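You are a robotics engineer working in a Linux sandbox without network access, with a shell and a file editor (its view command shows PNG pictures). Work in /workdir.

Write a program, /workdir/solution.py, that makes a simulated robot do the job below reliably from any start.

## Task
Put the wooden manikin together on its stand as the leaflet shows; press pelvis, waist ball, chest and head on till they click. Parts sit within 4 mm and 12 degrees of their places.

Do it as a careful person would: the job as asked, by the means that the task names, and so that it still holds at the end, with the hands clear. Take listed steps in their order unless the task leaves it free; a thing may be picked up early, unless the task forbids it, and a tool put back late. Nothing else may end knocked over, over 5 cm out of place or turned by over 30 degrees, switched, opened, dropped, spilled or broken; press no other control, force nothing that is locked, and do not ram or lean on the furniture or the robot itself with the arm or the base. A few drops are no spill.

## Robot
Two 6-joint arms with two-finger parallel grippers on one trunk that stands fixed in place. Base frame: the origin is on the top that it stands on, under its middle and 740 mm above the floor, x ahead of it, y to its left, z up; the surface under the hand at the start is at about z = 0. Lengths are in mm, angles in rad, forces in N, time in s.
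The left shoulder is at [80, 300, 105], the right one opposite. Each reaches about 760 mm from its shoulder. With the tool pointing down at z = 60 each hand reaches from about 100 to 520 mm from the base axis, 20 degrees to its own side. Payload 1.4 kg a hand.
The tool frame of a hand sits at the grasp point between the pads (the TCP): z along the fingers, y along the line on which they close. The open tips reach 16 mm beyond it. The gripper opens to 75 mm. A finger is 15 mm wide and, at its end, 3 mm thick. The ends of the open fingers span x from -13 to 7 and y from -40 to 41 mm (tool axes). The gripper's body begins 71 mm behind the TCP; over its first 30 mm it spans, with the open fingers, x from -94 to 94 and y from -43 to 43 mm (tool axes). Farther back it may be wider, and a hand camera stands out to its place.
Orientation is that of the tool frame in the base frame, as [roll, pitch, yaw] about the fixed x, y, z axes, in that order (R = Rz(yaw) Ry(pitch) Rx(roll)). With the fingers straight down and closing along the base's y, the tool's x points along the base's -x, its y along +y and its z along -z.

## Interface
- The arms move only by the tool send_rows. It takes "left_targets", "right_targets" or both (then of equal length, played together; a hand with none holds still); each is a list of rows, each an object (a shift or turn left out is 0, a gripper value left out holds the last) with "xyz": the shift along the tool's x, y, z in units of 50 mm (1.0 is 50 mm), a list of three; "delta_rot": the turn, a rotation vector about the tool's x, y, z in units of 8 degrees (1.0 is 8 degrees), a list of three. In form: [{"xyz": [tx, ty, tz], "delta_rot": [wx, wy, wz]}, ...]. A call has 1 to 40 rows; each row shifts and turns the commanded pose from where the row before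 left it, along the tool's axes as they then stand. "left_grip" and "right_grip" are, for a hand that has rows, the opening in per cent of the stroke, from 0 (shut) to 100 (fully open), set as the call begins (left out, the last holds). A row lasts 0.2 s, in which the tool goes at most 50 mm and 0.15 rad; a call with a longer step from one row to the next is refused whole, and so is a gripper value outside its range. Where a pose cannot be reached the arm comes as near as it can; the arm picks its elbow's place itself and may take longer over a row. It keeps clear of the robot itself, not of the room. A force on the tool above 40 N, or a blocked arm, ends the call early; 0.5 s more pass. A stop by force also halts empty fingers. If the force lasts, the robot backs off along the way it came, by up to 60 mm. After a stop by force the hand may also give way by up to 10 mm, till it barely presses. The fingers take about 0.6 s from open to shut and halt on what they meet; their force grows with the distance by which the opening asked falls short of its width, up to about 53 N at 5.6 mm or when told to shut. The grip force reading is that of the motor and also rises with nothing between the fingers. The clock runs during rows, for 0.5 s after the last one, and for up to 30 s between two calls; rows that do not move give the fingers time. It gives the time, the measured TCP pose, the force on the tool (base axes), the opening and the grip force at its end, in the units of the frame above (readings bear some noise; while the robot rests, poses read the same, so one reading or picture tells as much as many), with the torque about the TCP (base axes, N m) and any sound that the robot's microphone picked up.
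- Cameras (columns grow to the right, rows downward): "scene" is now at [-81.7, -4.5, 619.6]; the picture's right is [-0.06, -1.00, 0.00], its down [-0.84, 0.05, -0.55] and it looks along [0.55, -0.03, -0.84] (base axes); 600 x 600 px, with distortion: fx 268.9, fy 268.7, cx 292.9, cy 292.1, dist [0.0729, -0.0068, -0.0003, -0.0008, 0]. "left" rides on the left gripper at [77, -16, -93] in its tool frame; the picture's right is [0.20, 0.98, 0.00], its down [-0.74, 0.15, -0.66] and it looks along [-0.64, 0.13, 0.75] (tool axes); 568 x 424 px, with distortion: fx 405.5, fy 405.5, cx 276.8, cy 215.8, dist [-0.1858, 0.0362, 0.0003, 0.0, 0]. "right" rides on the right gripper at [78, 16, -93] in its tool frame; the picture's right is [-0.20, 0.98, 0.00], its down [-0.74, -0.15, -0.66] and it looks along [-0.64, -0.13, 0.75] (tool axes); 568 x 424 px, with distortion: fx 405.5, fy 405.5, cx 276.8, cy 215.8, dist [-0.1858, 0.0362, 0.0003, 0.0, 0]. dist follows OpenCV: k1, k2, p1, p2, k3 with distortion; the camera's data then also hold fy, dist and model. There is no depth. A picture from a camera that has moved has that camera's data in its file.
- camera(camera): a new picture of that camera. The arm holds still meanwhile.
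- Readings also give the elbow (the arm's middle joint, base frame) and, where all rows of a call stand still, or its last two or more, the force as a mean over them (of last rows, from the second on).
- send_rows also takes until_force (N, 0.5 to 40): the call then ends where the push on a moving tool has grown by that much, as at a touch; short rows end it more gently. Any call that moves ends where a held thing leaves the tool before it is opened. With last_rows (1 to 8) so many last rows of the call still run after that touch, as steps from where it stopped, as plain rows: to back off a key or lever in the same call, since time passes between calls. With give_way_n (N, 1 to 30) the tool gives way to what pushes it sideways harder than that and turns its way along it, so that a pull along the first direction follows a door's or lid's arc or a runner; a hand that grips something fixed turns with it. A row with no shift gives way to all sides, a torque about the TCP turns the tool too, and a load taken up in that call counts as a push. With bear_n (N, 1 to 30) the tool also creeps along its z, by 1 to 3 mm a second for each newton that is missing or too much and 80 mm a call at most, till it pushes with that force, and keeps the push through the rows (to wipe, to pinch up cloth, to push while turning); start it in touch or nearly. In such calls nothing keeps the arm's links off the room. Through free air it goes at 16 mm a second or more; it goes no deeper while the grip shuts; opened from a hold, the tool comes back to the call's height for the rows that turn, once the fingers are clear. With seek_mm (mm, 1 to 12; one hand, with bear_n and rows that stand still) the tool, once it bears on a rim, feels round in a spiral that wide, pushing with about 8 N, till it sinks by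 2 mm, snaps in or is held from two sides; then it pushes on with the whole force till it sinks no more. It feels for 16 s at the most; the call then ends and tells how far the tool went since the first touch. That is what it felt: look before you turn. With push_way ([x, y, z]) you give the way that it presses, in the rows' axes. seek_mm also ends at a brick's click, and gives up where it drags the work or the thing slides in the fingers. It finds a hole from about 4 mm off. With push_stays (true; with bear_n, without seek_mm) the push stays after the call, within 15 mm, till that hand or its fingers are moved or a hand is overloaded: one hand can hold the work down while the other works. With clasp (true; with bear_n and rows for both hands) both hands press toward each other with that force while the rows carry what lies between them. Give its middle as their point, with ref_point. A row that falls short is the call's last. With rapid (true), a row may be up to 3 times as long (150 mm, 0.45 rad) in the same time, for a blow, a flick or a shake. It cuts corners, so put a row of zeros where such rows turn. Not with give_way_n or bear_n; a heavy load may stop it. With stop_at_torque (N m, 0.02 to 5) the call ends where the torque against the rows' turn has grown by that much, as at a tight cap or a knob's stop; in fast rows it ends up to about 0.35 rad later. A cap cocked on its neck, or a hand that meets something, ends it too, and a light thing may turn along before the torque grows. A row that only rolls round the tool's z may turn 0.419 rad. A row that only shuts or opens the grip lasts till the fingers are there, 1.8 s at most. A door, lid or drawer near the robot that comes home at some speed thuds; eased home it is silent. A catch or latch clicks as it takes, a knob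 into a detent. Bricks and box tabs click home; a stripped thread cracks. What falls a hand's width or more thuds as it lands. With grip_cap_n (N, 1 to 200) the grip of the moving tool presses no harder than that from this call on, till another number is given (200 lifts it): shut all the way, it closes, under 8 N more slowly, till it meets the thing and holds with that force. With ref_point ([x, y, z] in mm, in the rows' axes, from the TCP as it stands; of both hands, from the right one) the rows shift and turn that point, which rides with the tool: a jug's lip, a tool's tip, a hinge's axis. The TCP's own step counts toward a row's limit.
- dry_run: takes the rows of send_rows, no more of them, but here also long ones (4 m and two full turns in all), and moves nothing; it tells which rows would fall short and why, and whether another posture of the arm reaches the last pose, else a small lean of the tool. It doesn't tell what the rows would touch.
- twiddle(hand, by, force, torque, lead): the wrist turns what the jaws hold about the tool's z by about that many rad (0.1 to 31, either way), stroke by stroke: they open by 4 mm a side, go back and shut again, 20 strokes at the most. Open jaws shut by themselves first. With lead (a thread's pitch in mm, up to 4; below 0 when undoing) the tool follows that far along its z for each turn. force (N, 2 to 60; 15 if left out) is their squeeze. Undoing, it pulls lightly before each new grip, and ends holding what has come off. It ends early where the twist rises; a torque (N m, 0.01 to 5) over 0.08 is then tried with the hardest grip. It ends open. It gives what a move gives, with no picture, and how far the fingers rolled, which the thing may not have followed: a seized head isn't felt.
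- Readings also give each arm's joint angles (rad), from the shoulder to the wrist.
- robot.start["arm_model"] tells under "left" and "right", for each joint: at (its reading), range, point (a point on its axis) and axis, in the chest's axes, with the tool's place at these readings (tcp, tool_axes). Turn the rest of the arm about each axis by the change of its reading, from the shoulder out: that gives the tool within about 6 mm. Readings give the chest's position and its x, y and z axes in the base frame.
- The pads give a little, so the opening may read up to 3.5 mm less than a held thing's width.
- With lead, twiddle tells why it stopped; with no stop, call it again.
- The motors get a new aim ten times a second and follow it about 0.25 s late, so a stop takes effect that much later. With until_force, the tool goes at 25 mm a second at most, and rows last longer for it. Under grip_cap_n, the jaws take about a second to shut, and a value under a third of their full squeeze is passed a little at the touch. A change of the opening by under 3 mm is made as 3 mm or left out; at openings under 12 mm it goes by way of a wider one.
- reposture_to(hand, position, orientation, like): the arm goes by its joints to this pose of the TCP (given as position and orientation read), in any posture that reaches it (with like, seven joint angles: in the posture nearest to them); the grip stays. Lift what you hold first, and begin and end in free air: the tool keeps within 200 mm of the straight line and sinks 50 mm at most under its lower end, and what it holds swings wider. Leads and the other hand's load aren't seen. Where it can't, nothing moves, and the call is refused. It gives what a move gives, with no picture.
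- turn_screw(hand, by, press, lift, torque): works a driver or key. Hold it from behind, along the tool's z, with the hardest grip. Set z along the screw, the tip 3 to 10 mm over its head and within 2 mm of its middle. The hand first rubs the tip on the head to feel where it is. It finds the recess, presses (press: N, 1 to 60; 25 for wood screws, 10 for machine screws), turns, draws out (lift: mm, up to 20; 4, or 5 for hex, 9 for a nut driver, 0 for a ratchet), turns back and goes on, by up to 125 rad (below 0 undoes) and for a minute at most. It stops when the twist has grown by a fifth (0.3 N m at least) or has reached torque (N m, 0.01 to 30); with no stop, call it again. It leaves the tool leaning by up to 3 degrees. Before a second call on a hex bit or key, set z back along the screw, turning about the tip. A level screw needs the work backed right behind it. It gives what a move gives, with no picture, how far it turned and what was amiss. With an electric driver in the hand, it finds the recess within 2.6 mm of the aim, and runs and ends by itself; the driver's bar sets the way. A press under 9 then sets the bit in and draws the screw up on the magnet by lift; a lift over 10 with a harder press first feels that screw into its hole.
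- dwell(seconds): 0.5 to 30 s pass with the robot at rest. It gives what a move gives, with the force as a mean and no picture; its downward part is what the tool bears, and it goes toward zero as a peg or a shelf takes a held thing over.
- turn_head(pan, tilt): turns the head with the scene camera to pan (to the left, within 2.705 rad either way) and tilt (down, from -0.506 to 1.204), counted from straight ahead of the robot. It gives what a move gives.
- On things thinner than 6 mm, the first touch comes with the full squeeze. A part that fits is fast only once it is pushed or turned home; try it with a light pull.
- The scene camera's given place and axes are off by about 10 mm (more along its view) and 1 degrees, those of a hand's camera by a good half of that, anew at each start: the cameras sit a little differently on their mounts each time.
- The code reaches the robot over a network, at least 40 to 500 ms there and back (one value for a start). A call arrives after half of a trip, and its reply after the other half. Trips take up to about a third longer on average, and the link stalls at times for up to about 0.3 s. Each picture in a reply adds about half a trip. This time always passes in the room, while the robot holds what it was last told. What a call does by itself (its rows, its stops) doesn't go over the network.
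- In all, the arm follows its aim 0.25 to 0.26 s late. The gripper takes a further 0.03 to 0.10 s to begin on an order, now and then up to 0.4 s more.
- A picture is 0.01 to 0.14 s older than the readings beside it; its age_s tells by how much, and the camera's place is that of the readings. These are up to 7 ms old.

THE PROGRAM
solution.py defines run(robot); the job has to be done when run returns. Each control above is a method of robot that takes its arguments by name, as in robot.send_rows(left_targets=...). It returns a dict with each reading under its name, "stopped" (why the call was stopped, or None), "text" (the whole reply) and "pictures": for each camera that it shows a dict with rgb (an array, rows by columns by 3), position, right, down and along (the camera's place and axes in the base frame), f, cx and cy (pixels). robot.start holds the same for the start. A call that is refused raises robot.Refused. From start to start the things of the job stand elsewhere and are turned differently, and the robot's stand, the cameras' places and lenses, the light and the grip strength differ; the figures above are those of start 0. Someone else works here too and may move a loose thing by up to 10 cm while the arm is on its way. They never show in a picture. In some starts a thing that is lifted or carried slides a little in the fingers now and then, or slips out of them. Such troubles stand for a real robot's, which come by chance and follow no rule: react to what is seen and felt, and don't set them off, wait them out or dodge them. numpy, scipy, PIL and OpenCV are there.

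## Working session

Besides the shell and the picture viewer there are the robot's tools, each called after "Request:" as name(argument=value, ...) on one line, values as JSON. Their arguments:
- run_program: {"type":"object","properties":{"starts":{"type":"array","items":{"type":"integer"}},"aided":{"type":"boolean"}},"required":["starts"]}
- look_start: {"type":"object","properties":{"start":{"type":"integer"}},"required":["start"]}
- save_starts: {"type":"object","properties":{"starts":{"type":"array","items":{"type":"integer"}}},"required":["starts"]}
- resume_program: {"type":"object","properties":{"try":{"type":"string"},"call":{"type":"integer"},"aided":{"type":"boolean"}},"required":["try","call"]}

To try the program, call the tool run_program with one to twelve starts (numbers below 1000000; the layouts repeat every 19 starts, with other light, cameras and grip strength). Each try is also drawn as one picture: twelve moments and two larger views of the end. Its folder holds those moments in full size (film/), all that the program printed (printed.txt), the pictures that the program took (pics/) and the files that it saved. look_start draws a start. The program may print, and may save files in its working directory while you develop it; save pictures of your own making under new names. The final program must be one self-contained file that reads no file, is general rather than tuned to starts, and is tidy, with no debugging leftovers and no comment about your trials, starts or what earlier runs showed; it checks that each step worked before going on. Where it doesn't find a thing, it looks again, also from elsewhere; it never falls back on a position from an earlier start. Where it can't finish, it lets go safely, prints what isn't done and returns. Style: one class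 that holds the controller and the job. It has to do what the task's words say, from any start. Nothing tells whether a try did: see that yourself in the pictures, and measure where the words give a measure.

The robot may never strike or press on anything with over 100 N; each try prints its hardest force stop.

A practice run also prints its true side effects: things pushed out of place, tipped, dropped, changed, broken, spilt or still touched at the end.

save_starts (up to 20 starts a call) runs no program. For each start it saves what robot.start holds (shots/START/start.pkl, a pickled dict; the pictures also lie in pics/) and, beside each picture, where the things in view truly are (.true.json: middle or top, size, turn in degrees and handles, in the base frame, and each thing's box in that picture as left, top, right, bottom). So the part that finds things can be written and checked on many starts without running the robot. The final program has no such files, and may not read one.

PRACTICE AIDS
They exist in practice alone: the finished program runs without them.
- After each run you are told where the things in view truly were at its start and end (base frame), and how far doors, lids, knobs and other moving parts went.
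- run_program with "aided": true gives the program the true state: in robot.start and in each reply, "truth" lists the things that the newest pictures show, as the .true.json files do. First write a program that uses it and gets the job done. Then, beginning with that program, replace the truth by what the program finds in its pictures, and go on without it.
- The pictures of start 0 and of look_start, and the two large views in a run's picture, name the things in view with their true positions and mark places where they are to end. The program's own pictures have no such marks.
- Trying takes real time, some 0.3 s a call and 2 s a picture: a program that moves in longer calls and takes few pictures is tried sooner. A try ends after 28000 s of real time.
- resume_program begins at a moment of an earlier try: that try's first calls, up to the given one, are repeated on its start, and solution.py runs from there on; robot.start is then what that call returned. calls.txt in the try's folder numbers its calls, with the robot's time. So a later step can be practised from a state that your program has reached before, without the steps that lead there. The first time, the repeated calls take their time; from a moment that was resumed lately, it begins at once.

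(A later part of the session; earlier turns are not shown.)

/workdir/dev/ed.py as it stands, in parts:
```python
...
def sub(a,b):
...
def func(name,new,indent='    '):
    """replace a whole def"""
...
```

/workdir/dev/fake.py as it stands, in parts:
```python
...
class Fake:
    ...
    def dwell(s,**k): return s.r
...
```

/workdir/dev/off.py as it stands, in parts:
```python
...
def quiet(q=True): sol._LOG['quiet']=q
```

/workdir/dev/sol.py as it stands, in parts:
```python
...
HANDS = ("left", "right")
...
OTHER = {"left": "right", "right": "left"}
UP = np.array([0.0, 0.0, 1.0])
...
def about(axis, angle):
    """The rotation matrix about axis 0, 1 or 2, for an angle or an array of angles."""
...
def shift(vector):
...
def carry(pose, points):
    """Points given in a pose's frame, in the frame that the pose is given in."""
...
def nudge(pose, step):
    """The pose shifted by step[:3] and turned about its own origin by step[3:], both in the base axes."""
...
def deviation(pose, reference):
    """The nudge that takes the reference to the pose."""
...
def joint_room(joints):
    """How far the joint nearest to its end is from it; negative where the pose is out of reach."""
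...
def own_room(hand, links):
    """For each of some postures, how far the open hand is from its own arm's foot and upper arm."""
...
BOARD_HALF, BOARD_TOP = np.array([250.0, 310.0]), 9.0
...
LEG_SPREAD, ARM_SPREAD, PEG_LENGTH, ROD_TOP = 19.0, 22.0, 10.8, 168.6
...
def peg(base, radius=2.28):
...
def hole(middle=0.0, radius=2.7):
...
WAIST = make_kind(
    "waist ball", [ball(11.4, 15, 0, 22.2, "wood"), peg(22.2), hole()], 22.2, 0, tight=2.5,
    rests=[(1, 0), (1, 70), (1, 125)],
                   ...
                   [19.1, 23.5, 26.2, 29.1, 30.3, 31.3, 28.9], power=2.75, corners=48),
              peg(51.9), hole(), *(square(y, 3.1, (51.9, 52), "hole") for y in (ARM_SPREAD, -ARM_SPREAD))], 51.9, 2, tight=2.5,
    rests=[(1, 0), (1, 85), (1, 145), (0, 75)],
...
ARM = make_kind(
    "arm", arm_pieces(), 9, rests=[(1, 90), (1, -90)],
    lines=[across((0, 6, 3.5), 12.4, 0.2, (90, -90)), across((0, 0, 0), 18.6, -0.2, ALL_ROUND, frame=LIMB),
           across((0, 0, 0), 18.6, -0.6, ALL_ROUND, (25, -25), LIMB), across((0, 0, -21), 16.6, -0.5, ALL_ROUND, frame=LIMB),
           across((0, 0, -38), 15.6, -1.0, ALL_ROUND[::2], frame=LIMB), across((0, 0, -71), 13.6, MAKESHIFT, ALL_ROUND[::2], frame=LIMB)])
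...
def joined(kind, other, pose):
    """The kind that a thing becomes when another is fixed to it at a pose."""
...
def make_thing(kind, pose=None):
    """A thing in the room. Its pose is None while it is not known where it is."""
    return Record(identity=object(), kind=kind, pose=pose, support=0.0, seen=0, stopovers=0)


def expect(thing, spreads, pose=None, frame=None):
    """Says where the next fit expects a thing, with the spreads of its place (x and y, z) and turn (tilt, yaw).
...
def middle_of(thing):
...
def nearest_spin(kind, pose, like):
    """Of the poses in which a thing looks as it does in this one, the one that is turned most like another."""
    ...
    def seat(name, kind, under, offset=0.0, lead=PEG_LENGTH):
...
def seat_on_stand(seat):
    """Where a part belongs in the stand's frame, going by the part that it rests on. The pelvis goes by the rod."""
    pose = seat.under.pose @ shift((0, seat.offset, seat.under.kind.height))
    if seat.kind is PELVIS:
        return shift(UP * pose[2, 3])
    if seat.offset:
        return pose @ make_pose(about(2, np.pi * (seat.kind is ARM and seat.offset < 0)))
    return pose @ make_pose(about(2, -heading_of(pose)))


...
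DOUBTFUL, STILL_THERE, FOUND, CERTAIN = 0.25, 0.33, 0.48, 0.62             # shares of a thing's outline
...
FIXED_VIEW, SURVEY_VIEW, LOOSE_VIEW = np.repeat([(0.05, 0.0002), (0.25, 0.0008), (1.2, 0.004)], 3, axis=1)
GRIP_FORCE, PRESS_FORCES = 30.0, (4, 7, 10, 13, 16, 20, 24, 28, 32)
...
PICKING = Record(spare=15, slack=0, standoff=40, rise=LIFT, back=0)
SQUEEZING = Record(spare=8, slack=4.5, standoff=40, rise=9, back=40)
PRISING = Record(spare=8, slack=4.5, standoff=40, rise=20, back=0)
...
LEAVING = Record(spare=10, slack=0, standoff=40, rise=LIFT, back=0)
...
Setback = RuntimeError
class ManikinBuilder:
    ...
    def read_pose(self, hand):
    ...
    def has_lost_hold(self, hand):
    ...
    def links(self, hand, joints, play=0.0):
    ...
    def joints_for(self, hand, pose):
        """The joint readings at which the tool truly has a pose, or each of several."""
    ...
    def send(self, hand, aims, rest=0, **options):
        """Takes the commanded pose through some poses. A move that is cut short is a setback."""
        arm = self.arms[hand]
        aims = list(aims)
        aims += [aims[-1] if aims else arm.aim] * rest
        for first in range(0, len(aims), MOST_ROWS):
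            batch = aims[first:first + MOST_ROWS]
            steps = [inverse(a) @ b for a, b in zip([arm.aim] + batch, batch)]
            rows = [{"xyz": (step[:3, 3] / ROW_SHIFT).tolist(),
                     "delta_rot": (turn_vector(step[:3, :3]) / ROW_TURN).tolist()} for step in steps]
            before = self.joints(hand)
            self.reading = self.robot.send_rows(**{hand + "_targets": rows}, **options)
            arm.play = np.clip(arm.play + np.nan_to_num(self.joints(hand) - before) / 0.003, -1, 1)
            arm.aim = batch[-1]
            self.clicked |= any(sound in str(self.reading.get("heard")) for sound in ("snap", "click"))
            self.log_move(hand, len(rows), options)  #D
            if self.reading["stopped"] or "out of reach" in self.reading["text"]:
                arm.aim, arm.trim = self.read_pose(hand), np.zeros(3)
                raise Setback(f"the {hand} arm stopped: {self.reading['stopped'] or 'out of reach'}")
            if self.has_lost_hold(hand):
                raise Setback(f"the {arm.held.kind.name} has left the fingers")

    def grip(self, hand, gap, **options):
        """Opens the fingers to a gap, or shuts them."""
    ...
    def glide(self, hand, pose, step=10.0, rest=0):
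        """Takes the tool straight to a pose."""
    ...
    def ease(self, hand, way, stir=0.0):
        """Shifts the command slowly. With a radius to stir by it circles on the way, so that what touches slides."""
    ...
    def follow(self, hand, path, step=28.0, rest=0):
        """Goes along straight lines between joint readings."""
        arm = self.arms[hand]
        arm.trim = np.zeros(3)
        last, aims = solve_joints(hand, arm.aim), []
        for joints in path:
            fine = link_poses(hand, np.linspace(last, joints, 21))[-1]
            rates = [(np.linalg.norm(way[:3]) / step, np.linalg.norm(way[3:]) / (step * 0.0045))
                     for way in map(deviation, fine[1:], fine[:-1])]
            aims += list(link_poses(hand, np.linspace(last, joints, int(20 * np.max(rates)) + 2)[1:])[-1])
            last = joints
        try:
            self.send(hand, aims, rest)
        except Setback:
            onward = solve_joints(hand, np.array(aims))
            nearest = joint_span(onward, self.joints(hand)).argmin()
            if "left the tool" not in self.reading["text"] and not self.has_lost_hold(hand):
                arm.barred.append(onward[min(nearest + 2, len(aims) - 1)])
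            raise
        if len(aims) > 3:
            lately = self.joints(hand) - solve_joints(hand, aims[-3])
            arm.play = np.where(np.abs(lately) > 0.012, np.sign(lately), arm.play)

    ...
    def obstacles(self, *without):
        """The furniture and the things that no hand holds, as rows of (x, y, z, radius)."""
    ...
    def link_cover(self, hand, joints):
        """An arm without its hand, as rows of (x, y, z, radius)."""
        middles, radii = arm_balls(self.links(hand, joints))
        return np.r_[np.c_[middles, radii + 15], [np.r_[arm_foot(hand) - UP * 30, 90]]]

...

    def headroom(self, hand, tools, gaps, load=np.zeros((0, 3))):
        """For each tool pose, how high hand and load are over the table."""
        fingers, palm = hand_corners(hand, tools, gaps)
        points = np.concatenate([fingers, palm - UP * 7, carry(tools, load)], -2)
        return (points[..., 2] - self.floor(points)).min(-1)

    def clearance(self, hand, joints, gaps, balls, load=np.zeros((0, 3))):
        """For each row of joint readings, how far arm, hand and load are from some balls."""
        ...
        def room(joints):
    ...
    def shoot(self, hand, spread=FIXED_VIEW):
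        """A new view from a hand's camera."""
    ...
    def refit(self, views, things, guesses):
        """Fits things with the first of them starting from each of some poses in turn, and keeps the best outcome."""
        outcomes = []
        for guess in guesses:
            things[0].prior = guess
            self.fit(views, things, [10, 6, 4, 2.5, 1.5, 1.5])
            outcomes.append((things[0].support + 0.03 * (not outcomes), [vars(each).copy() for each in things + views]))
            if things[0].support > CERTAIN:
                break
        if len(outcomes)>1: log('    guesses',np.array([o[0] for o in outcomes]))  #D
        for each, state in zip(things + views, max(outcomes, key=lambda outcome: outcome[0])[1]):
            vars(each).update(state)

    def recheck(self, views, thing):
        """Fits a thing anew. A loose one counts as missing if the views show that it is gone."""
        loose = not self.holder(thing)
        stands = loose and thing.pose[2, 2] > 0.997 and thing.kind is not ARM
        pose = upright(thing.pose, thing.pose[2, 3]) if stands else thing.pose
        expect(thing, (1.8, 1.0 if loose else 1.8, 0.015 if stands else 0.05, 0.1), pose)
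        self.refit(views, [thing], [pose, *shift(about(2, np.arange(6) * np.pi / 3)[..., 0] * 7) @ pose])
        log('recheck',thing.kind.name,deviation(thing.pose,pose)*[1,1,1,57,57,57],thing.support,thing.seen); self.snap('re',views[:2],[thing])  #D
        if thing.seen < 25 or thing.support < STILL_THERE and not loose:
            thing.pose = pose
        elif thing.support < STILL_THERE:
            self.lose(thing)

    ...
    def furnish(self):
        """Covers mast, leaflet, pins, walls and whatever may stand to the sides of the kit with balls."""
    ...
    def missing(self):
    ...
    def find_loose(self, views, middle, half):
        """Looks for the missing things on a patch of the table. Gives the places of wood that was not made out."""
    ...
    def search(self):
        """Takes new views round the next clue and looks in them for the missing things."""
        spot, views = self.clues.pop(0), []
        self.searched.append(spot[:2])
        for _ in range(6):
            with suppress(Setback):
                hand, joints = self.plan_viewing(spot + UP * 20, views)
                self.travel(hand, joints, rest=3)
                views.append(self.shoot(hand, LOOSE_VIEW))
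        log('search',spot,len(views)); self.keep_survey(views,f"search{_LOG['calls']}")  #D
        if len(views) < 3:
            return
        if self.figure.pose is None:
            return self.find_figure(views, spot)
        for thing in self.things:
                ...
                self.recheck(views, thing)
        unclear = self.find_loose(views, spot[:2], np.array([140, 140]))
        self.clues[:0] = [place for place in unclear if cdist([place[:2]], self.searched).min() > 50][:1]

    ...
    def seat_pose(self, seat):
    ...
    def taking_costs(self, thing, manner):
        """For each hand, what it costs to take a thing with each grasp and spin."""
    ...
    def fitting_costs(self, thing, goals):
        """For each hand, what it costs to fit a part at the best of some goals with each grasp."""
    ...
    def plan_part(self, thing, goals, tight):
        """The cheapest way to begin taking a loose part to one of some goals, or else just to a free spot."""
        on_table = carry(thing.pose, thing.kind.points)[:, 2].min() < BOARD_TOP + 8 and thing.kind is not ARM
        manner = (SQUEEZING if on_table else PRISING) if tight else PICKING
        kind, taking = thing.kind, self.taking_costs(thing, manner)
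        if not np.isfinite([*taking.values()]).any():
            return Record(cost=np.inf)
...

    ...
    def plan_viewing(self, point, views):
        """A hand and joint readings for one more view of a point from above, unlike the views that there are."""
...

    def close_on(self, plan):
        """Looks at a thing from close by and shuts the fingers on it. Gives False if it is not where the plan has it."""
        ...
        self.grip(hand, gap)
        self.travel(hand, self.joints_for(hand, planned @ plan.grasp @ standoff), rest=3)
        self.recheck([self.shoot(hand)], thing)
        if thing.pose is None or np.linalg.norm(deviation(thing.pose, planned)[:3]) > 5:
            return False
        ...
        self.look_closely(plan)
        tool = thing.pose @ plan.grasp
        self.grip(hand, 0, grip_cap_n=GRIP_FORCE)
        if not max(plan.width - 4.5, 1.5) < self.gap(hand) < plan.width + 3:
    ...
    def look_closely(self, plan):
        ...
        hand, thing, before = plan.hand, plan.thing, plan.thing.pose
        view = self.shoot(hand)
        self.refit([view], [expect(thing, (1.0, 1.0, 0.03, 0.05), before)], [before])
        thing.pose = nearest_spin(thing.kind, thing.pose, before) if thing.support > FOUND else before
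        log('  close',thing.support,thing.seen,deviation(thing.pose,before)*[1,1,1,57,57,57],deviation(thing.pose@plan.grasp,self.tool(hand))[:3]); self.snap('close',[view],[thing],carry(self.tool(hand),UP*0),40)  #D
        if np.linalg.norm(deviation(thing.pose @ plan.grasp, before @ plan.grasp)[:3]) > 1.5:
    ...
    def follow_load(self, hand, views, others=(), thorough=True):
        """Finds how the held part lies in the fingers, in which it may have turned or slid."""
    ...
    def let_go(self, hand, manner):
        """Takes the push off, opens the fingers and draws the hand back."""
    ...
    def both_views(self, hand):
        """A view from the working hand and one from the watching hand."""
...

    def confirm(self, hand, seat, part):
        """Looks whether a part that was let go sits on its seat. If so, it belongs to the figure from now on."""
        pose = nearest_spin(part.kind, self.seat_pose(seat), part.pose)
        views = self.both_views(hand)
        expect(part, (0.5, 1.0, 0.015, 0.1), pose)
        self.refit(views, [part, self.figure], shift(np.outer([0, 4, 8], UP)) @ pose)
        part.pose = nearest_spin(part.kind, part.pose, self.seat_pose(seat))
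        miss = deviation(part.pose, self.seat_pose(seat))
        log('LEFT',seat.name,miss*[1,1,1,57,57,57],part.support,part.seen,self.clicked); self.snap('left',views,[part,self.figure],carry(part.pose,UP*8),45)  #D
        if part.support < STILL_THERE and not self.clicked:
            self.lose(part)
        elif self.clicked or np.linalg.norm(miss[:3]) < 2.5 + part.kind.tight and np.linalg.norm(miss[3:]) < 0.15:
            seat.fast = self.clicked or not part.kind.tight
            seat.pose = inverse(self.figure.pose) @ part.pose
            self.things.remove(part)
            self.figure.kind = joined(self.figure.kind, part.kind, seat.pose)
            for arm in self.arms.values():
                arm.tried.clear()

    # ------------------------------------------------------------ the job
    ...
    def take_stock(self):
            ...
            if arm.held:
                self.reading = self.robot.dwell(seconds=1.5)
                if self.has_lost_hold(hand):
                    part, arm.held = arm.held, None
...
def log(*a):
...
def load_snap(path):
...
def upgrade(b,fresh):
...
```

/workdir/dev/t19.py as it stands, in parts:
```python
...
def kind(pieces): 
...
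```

```bash
cd /workdir/dev; cat > /tmp/e1.py <<'EOF'
from ed import *
sub('''                arm.aim, arm.trim = self.read_pose(hand), np.zeros(3)
                raise Setback(f"the {hand} arm stopped: {self.reading['stopped'] or 'out of reach'}")
''','''                reason = self.reading["stopped"] or "out of reach"
                self.reset_aim(hand)
                raise Setback(f"the {hand} arm stopped: {reason}")
''')
sub('''has left the fingers")
''','''has left the tool")

    def reset_aim(self, hand):
        """Makes the pose at which a stopped arm has come to rest its commanded one."""
        arm, reading = self.arms[hand], self.robot.dwell(seconds=1.5)
        self.reading = reading
        arm.aim, arm.trim = self.read_pose(hand), np.zeros(3)
        with suppress(self.robot.Refused):
            self.reading = self.robot.reposture_to(hand=hand, position=reading[hand + "_position"],
                                                   orientation=reading[hand + "_orientation"],
                                                   like=reading[hand + "_joint angles"])
''')
sub('''        except Setback:
            onward =''','''        except Setback as setback:
            onward =''')
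sub('''if "left the tool" not in self.reading["text"] and not self.has_lost_hold(hand):''','''if "left the tool" not in str(setback):''')
sub('np.c_[middles, radii + 15]','np.c_[middles, radii + 24]')
sub('''outcomes.append((things[0].support + 0.03 * (not outcomes), [vars(each).copy() for each in things + views]))''',
'''favour = 0 if outcomes else 0.02 + 3 / (things[0].seen + 10)
            outcomes.append((things[0].support + favour, [vars(each).copy() for each in things + views]))''')
sub('''        self.refit(views, [thing], [pose, *shift(about(2, np.arange(6) * np.pi / 3)[..., 0] * 7) @ pose])
''','''        self.refit(views, [thing], [pose, *shift(about(2, np.arange(6 * loose) * np.pi / 3)[..., 0] * 7) @ pose])
''')
sub('''        self.recheck([self.shoot(hand)], thing)
        if thing.pose is None or np''','''        self.recheck(self.views_of(thing, hand), thing)
        if thing.pose is None or np''')
sub('''        view = self.shoot(hand)
        self.refit([view], [expect(''','''        views = self.views_of(thing, hand)
        self.refit(views, [expect(''')
sub("self.snap('close',[view]","self.snap('close',views")
sub('''    def close_on(self, plan):''','''    def views_of(self, thing, hand):
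        """A view from a hand, and one from the other hand if that holds the thing."""
        return [self.shoot(hand)] + ([self.shoot(OTHER[hand], LOOSE_VIEW)] if self.arms[OTHER[hand]].held is thing else [])

    def close_on(self, plan):''')
sub('''        tool = thing.pose @ plan.grasp
        self.grip(hand, 0, grip_cap_n=GRIP_FORCE)''','''        tool = thing.pose @ plan.grasp
        self.grip(hand, 0, grip_cap_n=GRIP_FORCE)''') 
func('pick','''
    def draw_off(self, hand, rise):
        """Raises the held part. Where it binds on its peg or in its socket, it is eased back and tried with a lean."""
        arm, tool = self.arms[hand], self.tool(hand)
        start = arm.aim
        for attempt in range(6):
            lean = self.chance.normal(0, 0.012 * attempt, 3)
            self.send(hand, [nudge(start, np.r_[UP * rise, lean] * share) for share in (0.25, 0.5, 0.75, 1)], 2)
            log('  drawn',deviation(self.tool(hand),tool)*[1,1,1,57,57,57])  #D
            if self.tool(hand)[2, 3] > tool[2, 3] + rise - 10:
                return
            self.send(hand, [start], 1)
            self.ease(hand, -UP, 2.0)
        part = arm.held
        self.let_go(hand, LEAVING)
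        raise Setback(f"the {part.kind.name} does not come off")

    def pick(self, plan):
        """Takes a loose part up and sees how it lies in the fingers. One that is not as expected is to be put down."""
        hand, part, manner = plan.hand, plan.thing, plan.manner
        if not self.close_on(plan):
            return
        raised, part.haunt = shift(UP * manner.rise) @ part.pose @ plan.grasp, part.pose
        if not self.on_table(part):
            self.draw_off(hand, PRISING.rise)
        self.glide(hand, raised, step=6, rest=2)
        if manner.back:
            self.glide(hand, raised @ shift(UP * -manner.back), step=6, rest=2)
        self.follow_load(hand, [self.shoot(hand)])
        if part.seen > 40 and part.support < DOUBTFUL:
            self.arms[hand].purpose = "put down"
''')
sub('''        on_table = carry(thing.pose, thing.kind.points)[:, 2].min() < BOARD_TOP + 8 and thing.kind is not ARM
        manner = (SQUEEZING if on_table else PRISING) if tight else PICKING
''','''        manner = (SQUEEZING if self.on_table(thing) else PRISING) if tight else PICKING
''')
sub('''    def headroom(self, hand,''','''    def on_table(self, thing):
        return middle_of(thing)[2] < 60 and carry(thing.pose, thing.kind.points)[:, 2].min() < BOARD_TOP + 10

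    def headroom(self, hand,''')
sub('''    """A thing in the room. Its pose is None while it is not known where it is."""
    return Record(identity=object(), kind=kind, pose=pose, support=0.0, seen=0, stopovers=0)''',
'''    """A thing in the room. Its pose is None while it is not known; its haunt is where it was last known to rest."""
    return Record(identity=object(), kind=kind, pose=pose, haunt=None, support=0.0, seen=0, stopovers=0)''')
func('lose','''
    def lose(self, thing, fallen=False):
        """Counts a thing as missing. It is to be looked for where it last was, and then where it last rested."""
        thing.haunt = thing.haunt if fallen else thing.pose
        self.clues[:0] = [carry(pose, thing.kind.middle) * (1, 1, 0) for pose in (thing.pose, thing.haunt)[:1 + fallen]]
        thing.pose, self.searched = None, []
''')
sub('''                        self.lose(part)
''','''                        self.lose(part, fallen=True)
''')
sub('''                self.reading = self.robot.dwell(seconds=1.5)
                if self.has_lost''','''                self.reading = self.robot.dwell(seconds=1.0)
                if self.has_lost''')
sub('''        unclear = self.find_loose(views, spot[:2], np.array([140, 140]))
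''','''        for thing in self.missing():
            if thing.haunt is not None and np.linalg.norm(thing.haunt[:2, 3] - spot[:2]) < 130:
                self.refit(views, [expect(thing, (2, 2, 0.05, 0.1), thing.haunt)], shift(np.outer([0, 6], UP)) @ thing.haunt)
                log('  haunt',thing.kind.name,thing.support,thing.seen)  #D
                thing.pose = thing.pose if thing.support > (CERTAIN if self.on_table(thing) else FOUND - 0.08) else None
        unclear = self.find_loose(views, spot[:2], np.array([140, 140]))
''')
sub('''                hand, joints = self.plan_viewing(spot + UP * 20, views)
''','''                hand, joints = self.plan_viewing(spot + UP * 30, views)
''')
func('confirm','''
    def confirm(self, hand, seat, part):
        """Looks whether a part that was let go sits on its seat. If so, it belongs to the figure from now on."""
        pose = nearest_spin(part.kind, self.seat_pose(seat), part.pose)
        views = self.both_views(hand)
        expect(part, (0.5, 1.0, 0.015, 0.1), pose)
        self.refit(views, [part, self.figure], shift(np.outer([0, 4, 8], UP)) @ pose)
        miss = deviation(nearest_spin(part.kind, part.pose, self.seat_pose(seat)), self.seat_pose(seat))
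        log('LEFT',seat.name,miss*[1,1,1,57,57,57],part.support,part.seen,self.clicked); self.snap('left',views,[part,self.figure],carry(part.pose,UP*8),45)  #D
        if part.support < STILL_THERE and not self.clicked:
            part.pose = pose
            self.lose(part)
        elif self.clicked or np.linalg.norm(miss[:2]) < 3 and miss[2] < 2.2 + part.kind.tight and np.linalg.norm(miss[3:]) < 0.15:
            seat.pose, seat.fast = seat_on_stand(seat), self.clicked or not part.kind.tight
            self.things.remove(part)
            self.figure.kind = joined(self.figure.kind, part.kind, seat.pose)
            for arm in self.arms.values():
                arm.tried, arm.barred = [], []
''')
sub('return shift(UP * pose[2, 3])','return shift(UP * (pose[2, 3] + 0.3))')
sub('peg(22.2), hole()], 22.2, 0','peg(22.2), hole()], 22.5, 0')
sub('for y in (ARM_SPREAD, -ARM_SPREAD))], 51.9, 2','for y in (ARM_SPREAD, -ARM_SPREAD))], 52.2, 2')
EOF
./r /tmp/e1.py; python3 build.py main; cat > /tmp/v.py <<'EOF'
from off import *
quiet()
b,_,_=load_snap('/workdir/runs/031_start18/ck_0543.pkl'); upgrade(b,b.arms); b.furnish()
t=[t for t in b.things if t.kind is ARM][0]; seat=b.seats[10]; G=ARM.grasps; h='right'
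print(t.pose[:3,3],b.seat_pose(seat)[:3,3])
fit=b.fitting_costs(t,[b.seat_pose(seat)])
for m in (PICKING,PRISING):
    tk=b.taking_costs(t,m)
    for h in HANDS: print(m.spare,h,np.isfinite(tk[h]).sum(),np.isfinite(fit[h]).sum(),np.isfinite(tk[h][:,0]+fit[h]).sum(),(tk[h][:,0]+fit[h]).min())
h='right'; balls=b.obstacles(t)
for k in fit[h].argsort()[:200:12]:
    tool=t.pose@G.poses[k]; st=np.array([tool,tool@shift(-UP*40),shift(UP*30)@tool]); q=b.joints_for(h,st); L=b.links(h,q)
    print(round(fit[h][k],1),G.widths[k],tool[:3,2],'ease',joint_room(q),'room',b.clearance(h,q,G.widths[k]+15,balls),'own',own_room(h,L).min().round(),np.degrees(q[1]).round())
EOF
./r /tmp/v.py 2>&1 | sed 's/np.[a-z]*64//g'
```

```text
[ 418.65 -366.35  144.38] [ 331.04 -165.09  272.  ]
15 left 0 0 0 inf
15 right 80 18 0 inf
8 left 0 0 0 inf
8 right 206 18 0 inf
1.8 16.6 [ 0.49  0.82 -0.3 ] ease [ 0.01 -0.24 -0.04] room [-8.39 -8.38  6.06] own 152.0 [ -44.   31.   82.  101.   24. -132.]
4.1 16.6 [0.7  0.71 0.02] ease [ 0.01 -0.89  0.03] room [ -0.91 -18.62  -1.53] own 89.0 [-49.  39. 102. 133.   6. 169.]
inf 13.6 [-0.85  0.46 -0.26] ease [-1. -1. -1.] room [nan nan nan] own nan [nan nan nan nan nan nan]
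inf 13.6 [ 0.27 -0.05  0.96] ease [-1.35 -1.36 -1.36] room [-227.43 -265.89 -197.43] own 90.0 [ -17.  107.   74. -166.   89.  165.]
inf 13.6 [ 0.58 -0.25  0.77] ease [-1.34 -1.43 -1.34] room [-197.35 -228.36 -167.35] own 50.0 [ -12.   99.  109. -170.   97.  162.]
inf 12.4 [-0.   -0.86 -0.51] ease [-0.04 -0.28 -0.16] room [ 4.93 12.   12.  ] own 175.0 [ 15.  29.  68. 104. 148. 114.]
inf 12.4 [ 0.   -0.99 -0.12] ease [-0.66 -0.81 -0.77] room [ 4.94 -8.66 12.  ] own 154.0 [ 21.  45.  70. 134. 159. 160.]
inf 12.4 [-0.    0.42 -0.91] ease [-0.15 -0.38 -0.3 ] room [ 4.93 12.   12.  ] own 200.0 [ -18.   33.   45.  110.   68. -112.]
inf 12.4 [-0.    0.75 -0.66] ease [-0.45 -0.8  -0.62] room [ 4.95 12.   12.  ] own 190.0 [ -29.   52.   22.  134.   51. -132.]
inf 12.4 [-0.    0.75 -0.66] ease [-0.44 -0.75 -0.6 ] room [ 4.95 12.   12.  ] own 190.0 [ -29.   50.   27.  131.   51. -131.]
inf 18.6 [ 0.1   0.07 -0.99] ease [0.2  0.03 0.07] room [ 2.16 12.   12.  ] own 182.0 [-23.  17.  72.  86.  86.  95.]
inf 12.4 [-0.   -0.95 -0.33] ease [-0.13 -0.33 -0.23] room [ -4.89 -16.68   1.83] own 157.0 [ 23.  43.  77. 107. 152. -40.]
inf 12.4 [-0.   -0.73 -0.68] ease [ 0.1  -0.1  -0.02] room [ 4.93 12.   12.  ] own 174.0 [ 19.  29.  74.  94. 135. -66.]
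inf 18.6 [ 0.2   0.25 -0.95] ease [0.24 0.07 0.12] room [ 2.36 12.   12.  ] own 178.0 [-30.  16.  76.  84.  73.  88.]
inf 18.6 [-0.   -0.11 -0.99] ease [ 0.09 -0.09 -0.05] room [ 2.58 12.   12.  ] own 189.0 [-15.  21.  63.  93.  98. 102.]
inf 18.6 [-0.   -0.11 -0.99] ease [ 0.09 -0.09 -0.04] room [ 5.41 12.   12.  ] own 198.0 [-16.  23.  61.  93.  98.  87.]
inf 18.6 [-0.11 -0.49 -0.86] ease [-0.   -0.2  -0.14] room [ 5.39 12.   12.  ] own 198.0 [ -2.  27.  58. 100. 121. 103.]
```

```bash
cd /workdir/dev; ls; wc -l src/*.py; cat /tmp/v.py
```

```text
__pycache__
armv.py
armv2.py
build.py
calib.py
carve.py
cdrv.py
chk.py
coarse.py
core0.py
design.py
devhooks.py
dims.py
drv.py
ed.py
exp
fake.py
fake2.py
fitkin.py
fitkin2.py
fitkin3.py
fitshape.py
kin.py
lg.sh
meas.py
mon.sh
off.py
par.sh
pics.py
r
resume.txt
sfm.py
shapes.py
sheet.py
shp.py
shp2.py
sol.py
src
t1.py
t10.py
t11.py
t12.py
t13.py
t14.py
t15.py
t16.py
t17.py
t18.py
t19.py
t2.py
t20.py
t21.py
t22.py
t23.py
t24.py
t25.py
t26.py
t27.py
t28.py
t29.py
t3.py
t30.py
t31.py
t32.py
t33.py
t34.py
t4.py
t5.py
t6.py
t7.py
t8.py
t9.py
tip.py
    96 src/00_head.py
   140 src/10_arm.py
   145 src/20_solids.py
   225 src/25_kinds.py
   112 src/30_pictures.py
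   184 src/40_edges.py
   274 src/50_core.py
   323 src/60_seeing.py
   237 src/70_planning.py
   238 src/80_handling.py
   115 src/90_job.py
  2089 total
from off import *
quiet()
b,_,_=load_snap('/workdir/runs/031_start18/ck_0543.pkl'); upgrade(b,b.arms); b.furnish()
t=[t for t in b.things if t.kind is ARM][0]; seat=b.seats[10]; G=ARM.grasps; h='right'
print(t.pose[:3,3],b.seat_pose(seat)[:3,3])
fit=b.fitting_costs(t,[b.seat_pose(seat)])
for m in (PICKING,PRISING):
    tk=b.taking_costs(t,m)
    for h in HANDS: print(m.spare,h,np.isfinite(tk[h]).sum(),np.isfinite(fit[h]).sum(),np.isfinite(tk[h][:,0]+fit[h]).sum(),(tk[h][:,0]+fit[h]).min())
h='right'; balls=b.obstacles(t)
for k in fit[h].argsort()[:200:12]:
    tool=t.pose@G.poses[k]; st=np.array([tool,tool@shift(-UP*40),shift(UP*30)@tool]); q=b.joints_for(h,st); L=b.links(h,q)
    print(round(fit[h][k],1),G.widths[k],tool[:3,2],'ease',joint_room(q),'room',b.clearance(h,q,G.widths[k]+15,balls),'own',own_room(h,L).min().round(),np.degrees(q[1]).round())
```

```bash
cd /workdir/dev; cat src/00_head.py src/10_arm.py src/20_solids.py
```

```text
"""Puts the wooden drawing manikin together on its stand.

Lengths are in mm, angles in rad. A pose is a 4 x 4 matrix. A part's own frame has its origin in the
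middle of its underside and its z along its length.
"""
from contextlib import suppress
from itertools import combinations, product
from types import SimpleNamespace as Record

import cv2
import numpy as np
from scipy import ndimage, sparse
from scipy.sparse.csgraph import connected_components
from scipy.spatial import ConvexHull, cKDTree
from scipy.spatial.distance import cdist
from scipy.spatial.transform import Rotation
from scipy.special import softmax

HANDS = ("left", "right")
SIDE = {"left": 1.0, "right": -1.0}
OTHER = {"left": "right", "right": "left"}
UP = np.array([0.0, 0.0, 1.0])


# ---------------------------------------------------------------- poses

def turn(vector):
    """The rotation matrix of a rotation vector, or of each of several."""
    return Rotation.from_rotvec(np.asarray(vector, float)).as_matrix()


def turn_vector(matrix):
    return Rotation.from_matrix(matrix).as_rotvec()


def about(axis, angle):
    """The rotation matrix about axis 0, 1 or 2, for an angle or an array of angles."""
    angle = np.asarray(angle, float)
    i, j = (axis + 1) % 3, (axis + 2) % 3
    matrix = np.zeros(angle.shape + (3, 3))
    matrix[..., axis, axis] = 1
    matrix[..., i, i] = matrix[..., j, j] = np.cos(angle)
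    matrix[..., j, i] = np.sin(angle)
    matrix[..., i, j] = -np.sin(angle)
    return matrix


def make_pose(rotation=np.eye(3), position=(0, 0, 0)):
    rotation, position = np.asarray(rotation, float), np.asarray(position, float)
    pose = np.zeros(np.broadcast_shapes(rotation.shape[:-2], position.shape[:-1]) + (4, 4))
    pose[..., :3, :3], pose[..., :3, 3], pose[..., 3, 3] = rotation, position, 1
    return pose


def shift(vector):
    return make_pose(position=vector)


def inverse(pose):
    back = np.swapaxes(pose[..., :3, :3], -1, -2)
    return make_pose(back, -(back @ pose[..., :3, 3:])[..., 0])


def carry(pose, points):
    """Points given in a pose's frame, in the frame that the pose is given in."""
    origin = pose[:3, 3] if pose.ndim == 2 else pose[..., None, :3, 3]
    return np.asarray(points, float) @ np.swapaxes(pose[..., :3, :3], -1, -2) + origin


def nudge(pose, step):
    """The pose shifted by step[:3] and turned about its own origin by step[3:], both in the base axes."""
    return make_pose(turn(step[3:]) @ pose[:3, :3], pose[:3, 3] + step[:3])


def deviation(pose, reference):
    """The nudge that takes the reference to the pose."""
    return np.r_[pose[:3, 3] - reference[:3, 3], turn_vector(pose[:3, :3] @ reference[:3, :3].T)]


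def unit(vector):
    vector = np.asarray(vector, float)
    return vector / np.maximum(np.linalg.norm(vector, axis=-1, keepdims=True), 1e-12)


def cross_matrix(vector):
    return np.cross(np.eye(3), np.asarray(vector, float)[..., None, :])


def angle_between(a, b):
    return np.arccos(np.clip(np.sum(unit(a) * unit(b), -1), -1, 1))


def heading_of(pose):
    return np.arctan2(pose[1, 0], pose[0, 0])


# ---------------------------------------------------------------- the arm

SHOULDER, UPPER_ARM, FOREARM, FOREARM_BEND, WRIST = 20.0, 264.0, 252.25, 0.2401, 74.0
TCP_OFFSET = np.array([44.0, 0.0, 166.2])
JOINT_LOW = np.array([-2.583, -1.536, 0.45, -1.536, 0.035, -2.059])
JOINT_HIGH = np.array([3.019, 2.059, 3.054, 1.536, 3.107, 2.059])
JOINT_LEVERS = np.array([450.0, 450.0, 400.0, 270.0, 220.0, 140.0])
JOINT_SAG = np.radians([0, 0.04, 0.08, 0.24, 0.7, 0])             # per N m of load
JOINT_STIFFNESS = np.array([80, 80, 80, 10, 10, 10]) * 1e3       # N mm per rad
JOINT_PLAY = np.radians([0.115, 0.01, 0, 0, 0.055, 0.02])
LINK_MASSES = ((1, 1.47, (0, 0, 132)), (2, 0.98, (-30, 0, 122)), (3, 0.47, (0, 0, 37)),
               (4, 0.4, (0, 0, 10)), (5, 0.7, (-34, 0, -96)))

# An arm's errors: its camera's shift and turn on the mount, the joints' zeros, its foot's shift and lean.
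ERROR_SPREAD = np.r_[4, 4, 8, [0.012] * 3, [0.03] * 6, [7] * 3, 0.005, 0.015]
ERROR_COUNT = len(ERROR_SPREAD)


def arm_foot(hand):
    return np.array([60.0, 300.0 * SIDE[hand], 105.0])


def link_poses(hand, joints):
    """The poses of the six links; the last is the tool's."""
    q, side = np.moveaxis(np.asarray(joints, float), -1, 0), SIDE[hand]
    steps = ((about(2, -side * q[0]), arm_foot(hand)),
             (about(1, q[1]), (SHOULDER, 0, 0)),
             (about(1, q[2]), (0, 0, UPPER_ARM)),
             (about(1, q[3]), (-FOREARM * np.sin(FOREARM_BEND), 0, FOREARM * np.cos(FOREARM_BEND))),
             (about(0, -side * (q[4] - np.pi / 2)), (0, 0, WRIST)),
             (about(2, -side * q[5]), (0, 0, 0)))
    poses = [np.eye(4)]
    for rotation, position in steps:
        poses.append(poses[-1] @ make_pose(rotation, position))
    return poses[1:-1] + [poses[-1] @ shift(TCP_OFFSET)]


def joint_axes(hand, links):
    """Each joint's direction and a point on it."""
    side = SIDE[hand]
    ways = [links[i][..., :3, axis] * sign
            for i, (axis, sign) in enumerate(((2, -side), (1, 1), (1, 1), (1, 1), (0, -side), (2, -side)))]
    return np.stack(ways, -2), np.stack([links[i][..., :3, 3] for i in (0, 1, 2, 3, 4, 4)], -2)


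def solve_joints(hand, pose):
    """The joint angles that give a tool pose; nan where it is too far."""
    rotation, side = pose[..., :3, :3], SIDE[hand]
    wrist = pose[..., :3, 3] - rotation @ TCP_OFFSET - arm_foot(hand)
    heading = np.arctan2(wrist[..., 1], wrist[..., 0])
    local = about(2, -heading) @ rotation
    pitch = (np.arctan2(local[..., 0, 2], local[..., 2, 2]) + 0.8) % (2 * np.pi) - 0.8
    swing = np.arcsin(np.clip(-local[..., 1, 2], -1, 1))
    out = np.hypot(wrist[..., 0], wrist[..., 1]) - SHOULDER - WRIST * np.sin(pitch)
    up = wrist[..., 2] - WRIST * np.cos(pitch)
    cosine = (out ** 2 + up ** 2 - UPPER_ARM ** 2 - FOREARM ** 2) / (2 * UPPER_ARM * FOREARM)
    bend = np.arccos(np.where(np.abs(cosine) <= 1, cosine, np.nan))
    lean = np.arctan2(out, up) - np.arctan2(FOREARM * np.sin(bend), UPPER_ARM + FOREARM * np.cos(bend))
    rest = about(0, -swing) @ about(1, -pitch) @ local
    roll = np.arctan2(rest[..., 1, 0], rest[..., 0, 0])
    elbow = bend + FOREARM_BEND
    return np.stack([-side * heading, lean, elbow, pitch - lean - elbow, np.pi / 2 - side * swing, -side * roll], -1)


def joint_room(joints):
    """How far the joint nearest to its end is from it; negative where the pose is out of reach."""
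    return np.nan_to_num(np.minimum(joints - JOINT_LOW, JOINT_HIGH - joints).min(-1), nan=-1.0)


def sag(hand, joints):
    """How far the joints give under the arm's own weight."""
    links = link_poses(hand, joints)
    ways, points = joint_axes(hand, links)
    torque = 0.0
    for link, mass, middle in LINK_MASSES:
        lever = (links[link] @ np.r_[middle, 1])[..., None, :3] - points
        torque = torque + (np.cross(lever, UP * -9.81e-3 * mass) * ways).sum(-1) * (np.arange(6) <= link)
    return JOINT_SAG * torque


def foot_error(hand, errors):
    return make_pose(turn(np.r_[errors[15:], 0]), arm_foot(hand) + errors[12:15]) @ shift(-arm_foot(hand))


def true_links(hand, joints, play, errors):
    """Where the links truly are at these joint readings."""
    angles = joints + errors[6:12] + sag(hand, joints) - JOINT_PLAY * play
    foot = foot_error(hand, errors)
    return [foot @ link for link in link_poses(hand, angles)]


def true_camera(hand, joints, play, errors, mount):
    """Where the hand's camera truly is, and how that changes with each of the arm's errors."""
    links = true_links(hand, joints, play, errors)
    pose = links[-1] @ mount @ make_pose(turn(errors[3:6]), errors[:3])
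    ways, points = joint_axes(hand, links)
    change = np.zeros((6, ERROR_COUNT))
    change[:3, :3] = change[3:, 3:6] = pose[:3, :3]
    change[:, 6:12] = np.r_[np.cross(ways, pose[:3, 3] - points).T, ways.T]
    change[:3, 12:15] = np.eye(3)
    change[:, 15:] = np.r_[-cross_matrix(pose[:3, 3] - arm_foot(hand)), np.eye(3)][:, :2]
    return pose, change


def joint_span(a, b):
    """About how far the hand goes between two sets of joint angles."""
    return np.linalg.norm((a - b) * JOINT_LEVERS, axis=-1)


def connect(start, goal, is_free, chance):
    """Joint angles from start to goal with free straight lines between them, by a random tree from each; or None."""
    if is_free(start, goal):
        return [start, goal]
    trees = [[[start]], [[goal]]]
    for attempt in range(300):
        mine, theirs = trees[attempt % 2], trees[1 - attempt % 2]
        sample = mine[0][0] + (goal - start) * chance.uniform(-0.3, 0.3) * (attempt > 5)
        sample[1] -= chance.uniform(0.1, 0.6)
        sample = np.clip(sample + chance.normal(0, min(0.01 * attempt, 0.5), 6), JOINT_LOW + 0.12, JOINT_HIGH - 0.12)
        branch = min(mine, key=lambda way: joint_span(way[-1], sample))
        if is_free(branch[-1], sample):
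            mine.append(branch + [sample])
            for other in sorted(theirs, key=lambda way: joint_span(way[-1], sample))[:2]:
                if is_free(sample, other[-1]):
                    return tighten((mine[-1] + other[::-1])[::-1 if attempt % 2 else 1], is_free, chance)
    return None


def tighten(path, is_free, chance):
    """The path with its corners drawn in as far as it stays free."""
    for _ in range(30):
        if len(path) > 2:
            k = chance.integers(1, len(path) - 1)
            before, corner, after = path[k - 1:k + 2]
            drawn = corner + ((before + after) / 2 - corner) * chance.uniform(0, 1) * (chance.random(6) < 0.6)
            if len(path) > 3 and is_free(before, after):
                del path[k]
            elif is_free(before, drawn) and is_free(drawn, after):
                path[k] = drawn
    return path


# ---------------------------------------------------------------- solids

def solid(points, stuff=None):
    """The convex hull of some points. Its outline is looked for in pictures only if it has a stuff."""
    points = np.asarray(points, float)
    hull = ConvexHull(points)
    points = points[hull.vertices]
    middle = (points.min(0) + points.max(0)) / 2
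    return Record(points=points, planes=np.unique(hull.equations.round(5), axis=0), stuff=stuff,
                  middle=middle, radius=np.linalg.norm(points - middle, axis=1).max())


def block(xs, ys, zs, stuff=None):
    return solid(list(product(xs, ys, zs)), stuff)


def bevelled(xs, ys, zs, stuff, bevel=0.7):
    ends = np.array([xs, ys, zs])
    return solid([corner for face in np.eye(3) for corner in product(*ends + np.outer(1 - face, (bevel, -bevel)))], stuff)


def loft(rows, stuff=None, at=(0, 0, 0), power=2.0, corners=32):
    """A solid round about z, from rows of (z, radius) or (z, half depth, half width); a higher power is squarer."""
    angles = np.arange(corners) * 2 * np.pi / corners
    ring = np.c_[np.cos(angles), np.sin(angles)]
    ring *= (1 + (np.pi / corners) ** 2 / 3) / np.linalg.norm(ring, power, axis=1, keepdims=True)
    return solid(np.concatenate([np.c_[ring * row[1:], np.full(corners, row[0])] for row in rows]) + at, stuff)


def ball(middle, radius, low, high, stuff, at=(0, 0, 0)):
    """A ball on the z axis, cut flat at two heights."""
    angles = np.linspace(*np.arcsin(np.clip((np.array([low, high]) - middle) / radius, -0.99, 0.99)), 9)
    return loft(np.c_[middle + radius * np.sin(angles), radius * np.cos(angles)], stuff, at, corners=24)


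def skin(pieces, spacing):
    """Points about that far apart all over some solids."""
    found = []
    for piece in pieces:
        corners = piece.points[ConvexHull(piece.points).simplices]
        steps = int(np.linalg.norm(corners - np.roll(corners, 1, 1), axis=2).max() / spacing * 2) + 1
        shares = np.array([(i, j, steps - i - j) for i in range(steps + 1) for j in range(steps + 1 - i)]) / steps
        found.append((shares @ corners).reshape(-1, 3))
    found = np.concatenate(found)
    return found[np.unique(np.round(found / spacing), axis=0, return_index=True)[1]]


def as_balls(points, radius):
    return np.c_[points, np.full(len(points), radius)]


def bundle(pieces, margins):
    """Solids, each grown by a margin, in the form that distance_to takes."""
    planes = [piece.planes - [0, 0, 0, margin] for piece, margin in zip(pieces, margins)]
    return np.concatenate(planes).astype(np.float32), np.cumsum([0] + [len(p) for p in planes[:-1]])


def distance_to(bundled, points):
    planes, starts = bundled
    return np.maximum.reduceat(planes[:, :3] @ points.astype(np.float32).T + planes[:, 3:], starts).min(0)


# ---------------------------------------------------------------- the hand

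def finger_piece(rows):
    """A piece of the finger on the tool's +y side, from rows of (z, lowest x, highest x, thickness)."""
    return solid([(x, y, z) for z, low, high, thick in rows for x in (low, high) for y in (0, thick)])


FINGER = [finger_piece([(16, -6, 6, 3), (-12, -32, 7, 7)]),
          finger_piece([(-12, -32, 7, 7), (-32, -50, 8, 15), (-65, -50, 9, 27)]),
          finger_piece([(-32, -50, -49, 15), (-52, -95, -49, 22), (-65, -95, -49, 27)])]
PALM = [block((-96, 9), (-43, 43), (-63, -88)),
        loft([(-88, 31), (-190, 31)], at=(-44, 0, 0), corners=8),
        block((-96, -60), (-25, 25), (-88, -114)),
        solid([(x, y + dy, z + dz) for x, y, z in ((-14, 8, -122), (85, 16, -110))
               for dy in (-6, 6) for dz in (-7, 7)]),
        block((70, 103), (2, 32), (-92, -124))]
FINGER_BUNDLE = bundle(FINGER, (0, 1, 3))
PALM_BUNDLE = bundle(PALM, [5] * len(PALM))
FINGER_CORNERS = np.concatenate([piece.points for piece in FINGER])
PALM_CORNERS = np.concatenate([piece.points for piece in PALM])
HAND_MIDDLE, HAND_HALF = np.array([[3.0], [0.0], [-90.0]]), np.array([[105.0], [68.0], [107.0]])
OPEN_GAP, LEAST_GAP, AMPLE_ROOM = 75.0, 13.0, 12.0
FINGER_SKIN, PALM_SKIN = np.r_[skin(FINGER[:1], 4), skin(FINGER[1:], 10)], skin(PALM, 16)
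ARM_BALLS = ([(1, (0, 0, z), 55) for z in (60, 110, 160, 210, 264)] + [(2, (-60, 0, z), 48) for z in (40, 90, 140, 190, 245)]
             + [(3, (0, 0, 40), 46), (3, (0, 0, 74), 46), (3, (-42, 0, 74), 44)])


def hand_distance(hand, points, gap):
    """How far points given in the tool frame are from the hand."""
    x, y, z = points.T
    return np.minimum(distance_to(FINGER_BUNDLE, np.c_[x, np.abs(y) - gap / 2, z]),
                      distance_to(PALM_BUNDLE, np.c_[x, -SIDE[hand] * y, z]))


def hand_room(hand, tool, gap, balls):
    """How far the hand is from some rows of (x, y, z, radius), as long as that is not ample."""
    local = tool[:3, :3].T @ (balls[:, :3] - tool[:3, 3]).T
    near = (np.abs(local - HAND_MIDDLE) - HAND_HALF).max(0) < balls[:, 3] + AMPLE_ROOM
    return (hand_distance(hand, local[:, near].T, gap) - balls[near, 3]).min(initial=AMPLE_ROOM)


def hand_corners(hand, tools, gaps):
    """The corners of the fingers and those of the rest of the hand, for each tool pose."""
    finger = FINGER_CORNERS + np.multiply.outer(gaps, [(0, 0.5, 0)])
    return (carry(tools, np.concatenate([finger, finger * (1, -1, 1)], -2)),
            carry(tools, PALM_CORNERS * (1, -SIDE[hand], 1)))


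def hand_skin(hand, gap):
    """Points all over a hand, in its tool frame."""
    finger = FINGER_SKIN + (0, gap / 2, 0)
    return np.r_[finger, finger * (1, -1, 1), PALM_SKIN * (1, -SIDE[hand], 1)]


def opening(width, manner):
    """How wide the fingers open round a part. Round a peg they stay over the face that it stands on."""
    return np.minimum(width + np.where(width < 6, 7, manner.spare), OPEN_GAP)


def hands_room(giver, taking, given_width, taken_width):
    """How near two hands get as one takes a part from the other. The taker's pose is in the giver's tool frame."""
    taker = OTHER[giver]
    coming = carry(taking @ shift(np.outer([0, -14, -30], UP)), hand_skin(taker, opening(taken_width, MEETING)))
    room = hand_distance(giver, coming.reshape(-1, 3), given_width).min()
    if room < 0:
        return room
    return min(room, hand_distance(giver, carry(taking, hand_skin(taker, taken_width)), given_width + 9).min() + 1)


def own_room(hand, links):
    """For each of some postures, how far the open hand is from its own arm's foot and upper arm."""
    steps = np.outer([0, 30, 60, 90], UP)
    points = np.concatenate([carry(links[0], -steps), carry(links[1], steps)], 1)
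    distances = hand_distance(hand, carry(inverse(links[-1]), points).reshape(-1, 3), OPEN_GAP).reshape(-1, 8)
    return np.minimum((distances - np.repeat([57, 40], 4)).min(1), (inverse(links[0]) @ links[4])[:, 0, 3] - 50)


def arm_balls(links):
    """The middles of balls that cover the arm's links, and their radii."""
    middles = np.stack([(links[link] @ np.r_[place, 1])[..., :3] for link, place, _ in ARM_BALLS], -2)
    return middles, np.array([radius for _, _, radius in ARM_BALLS], float)
```

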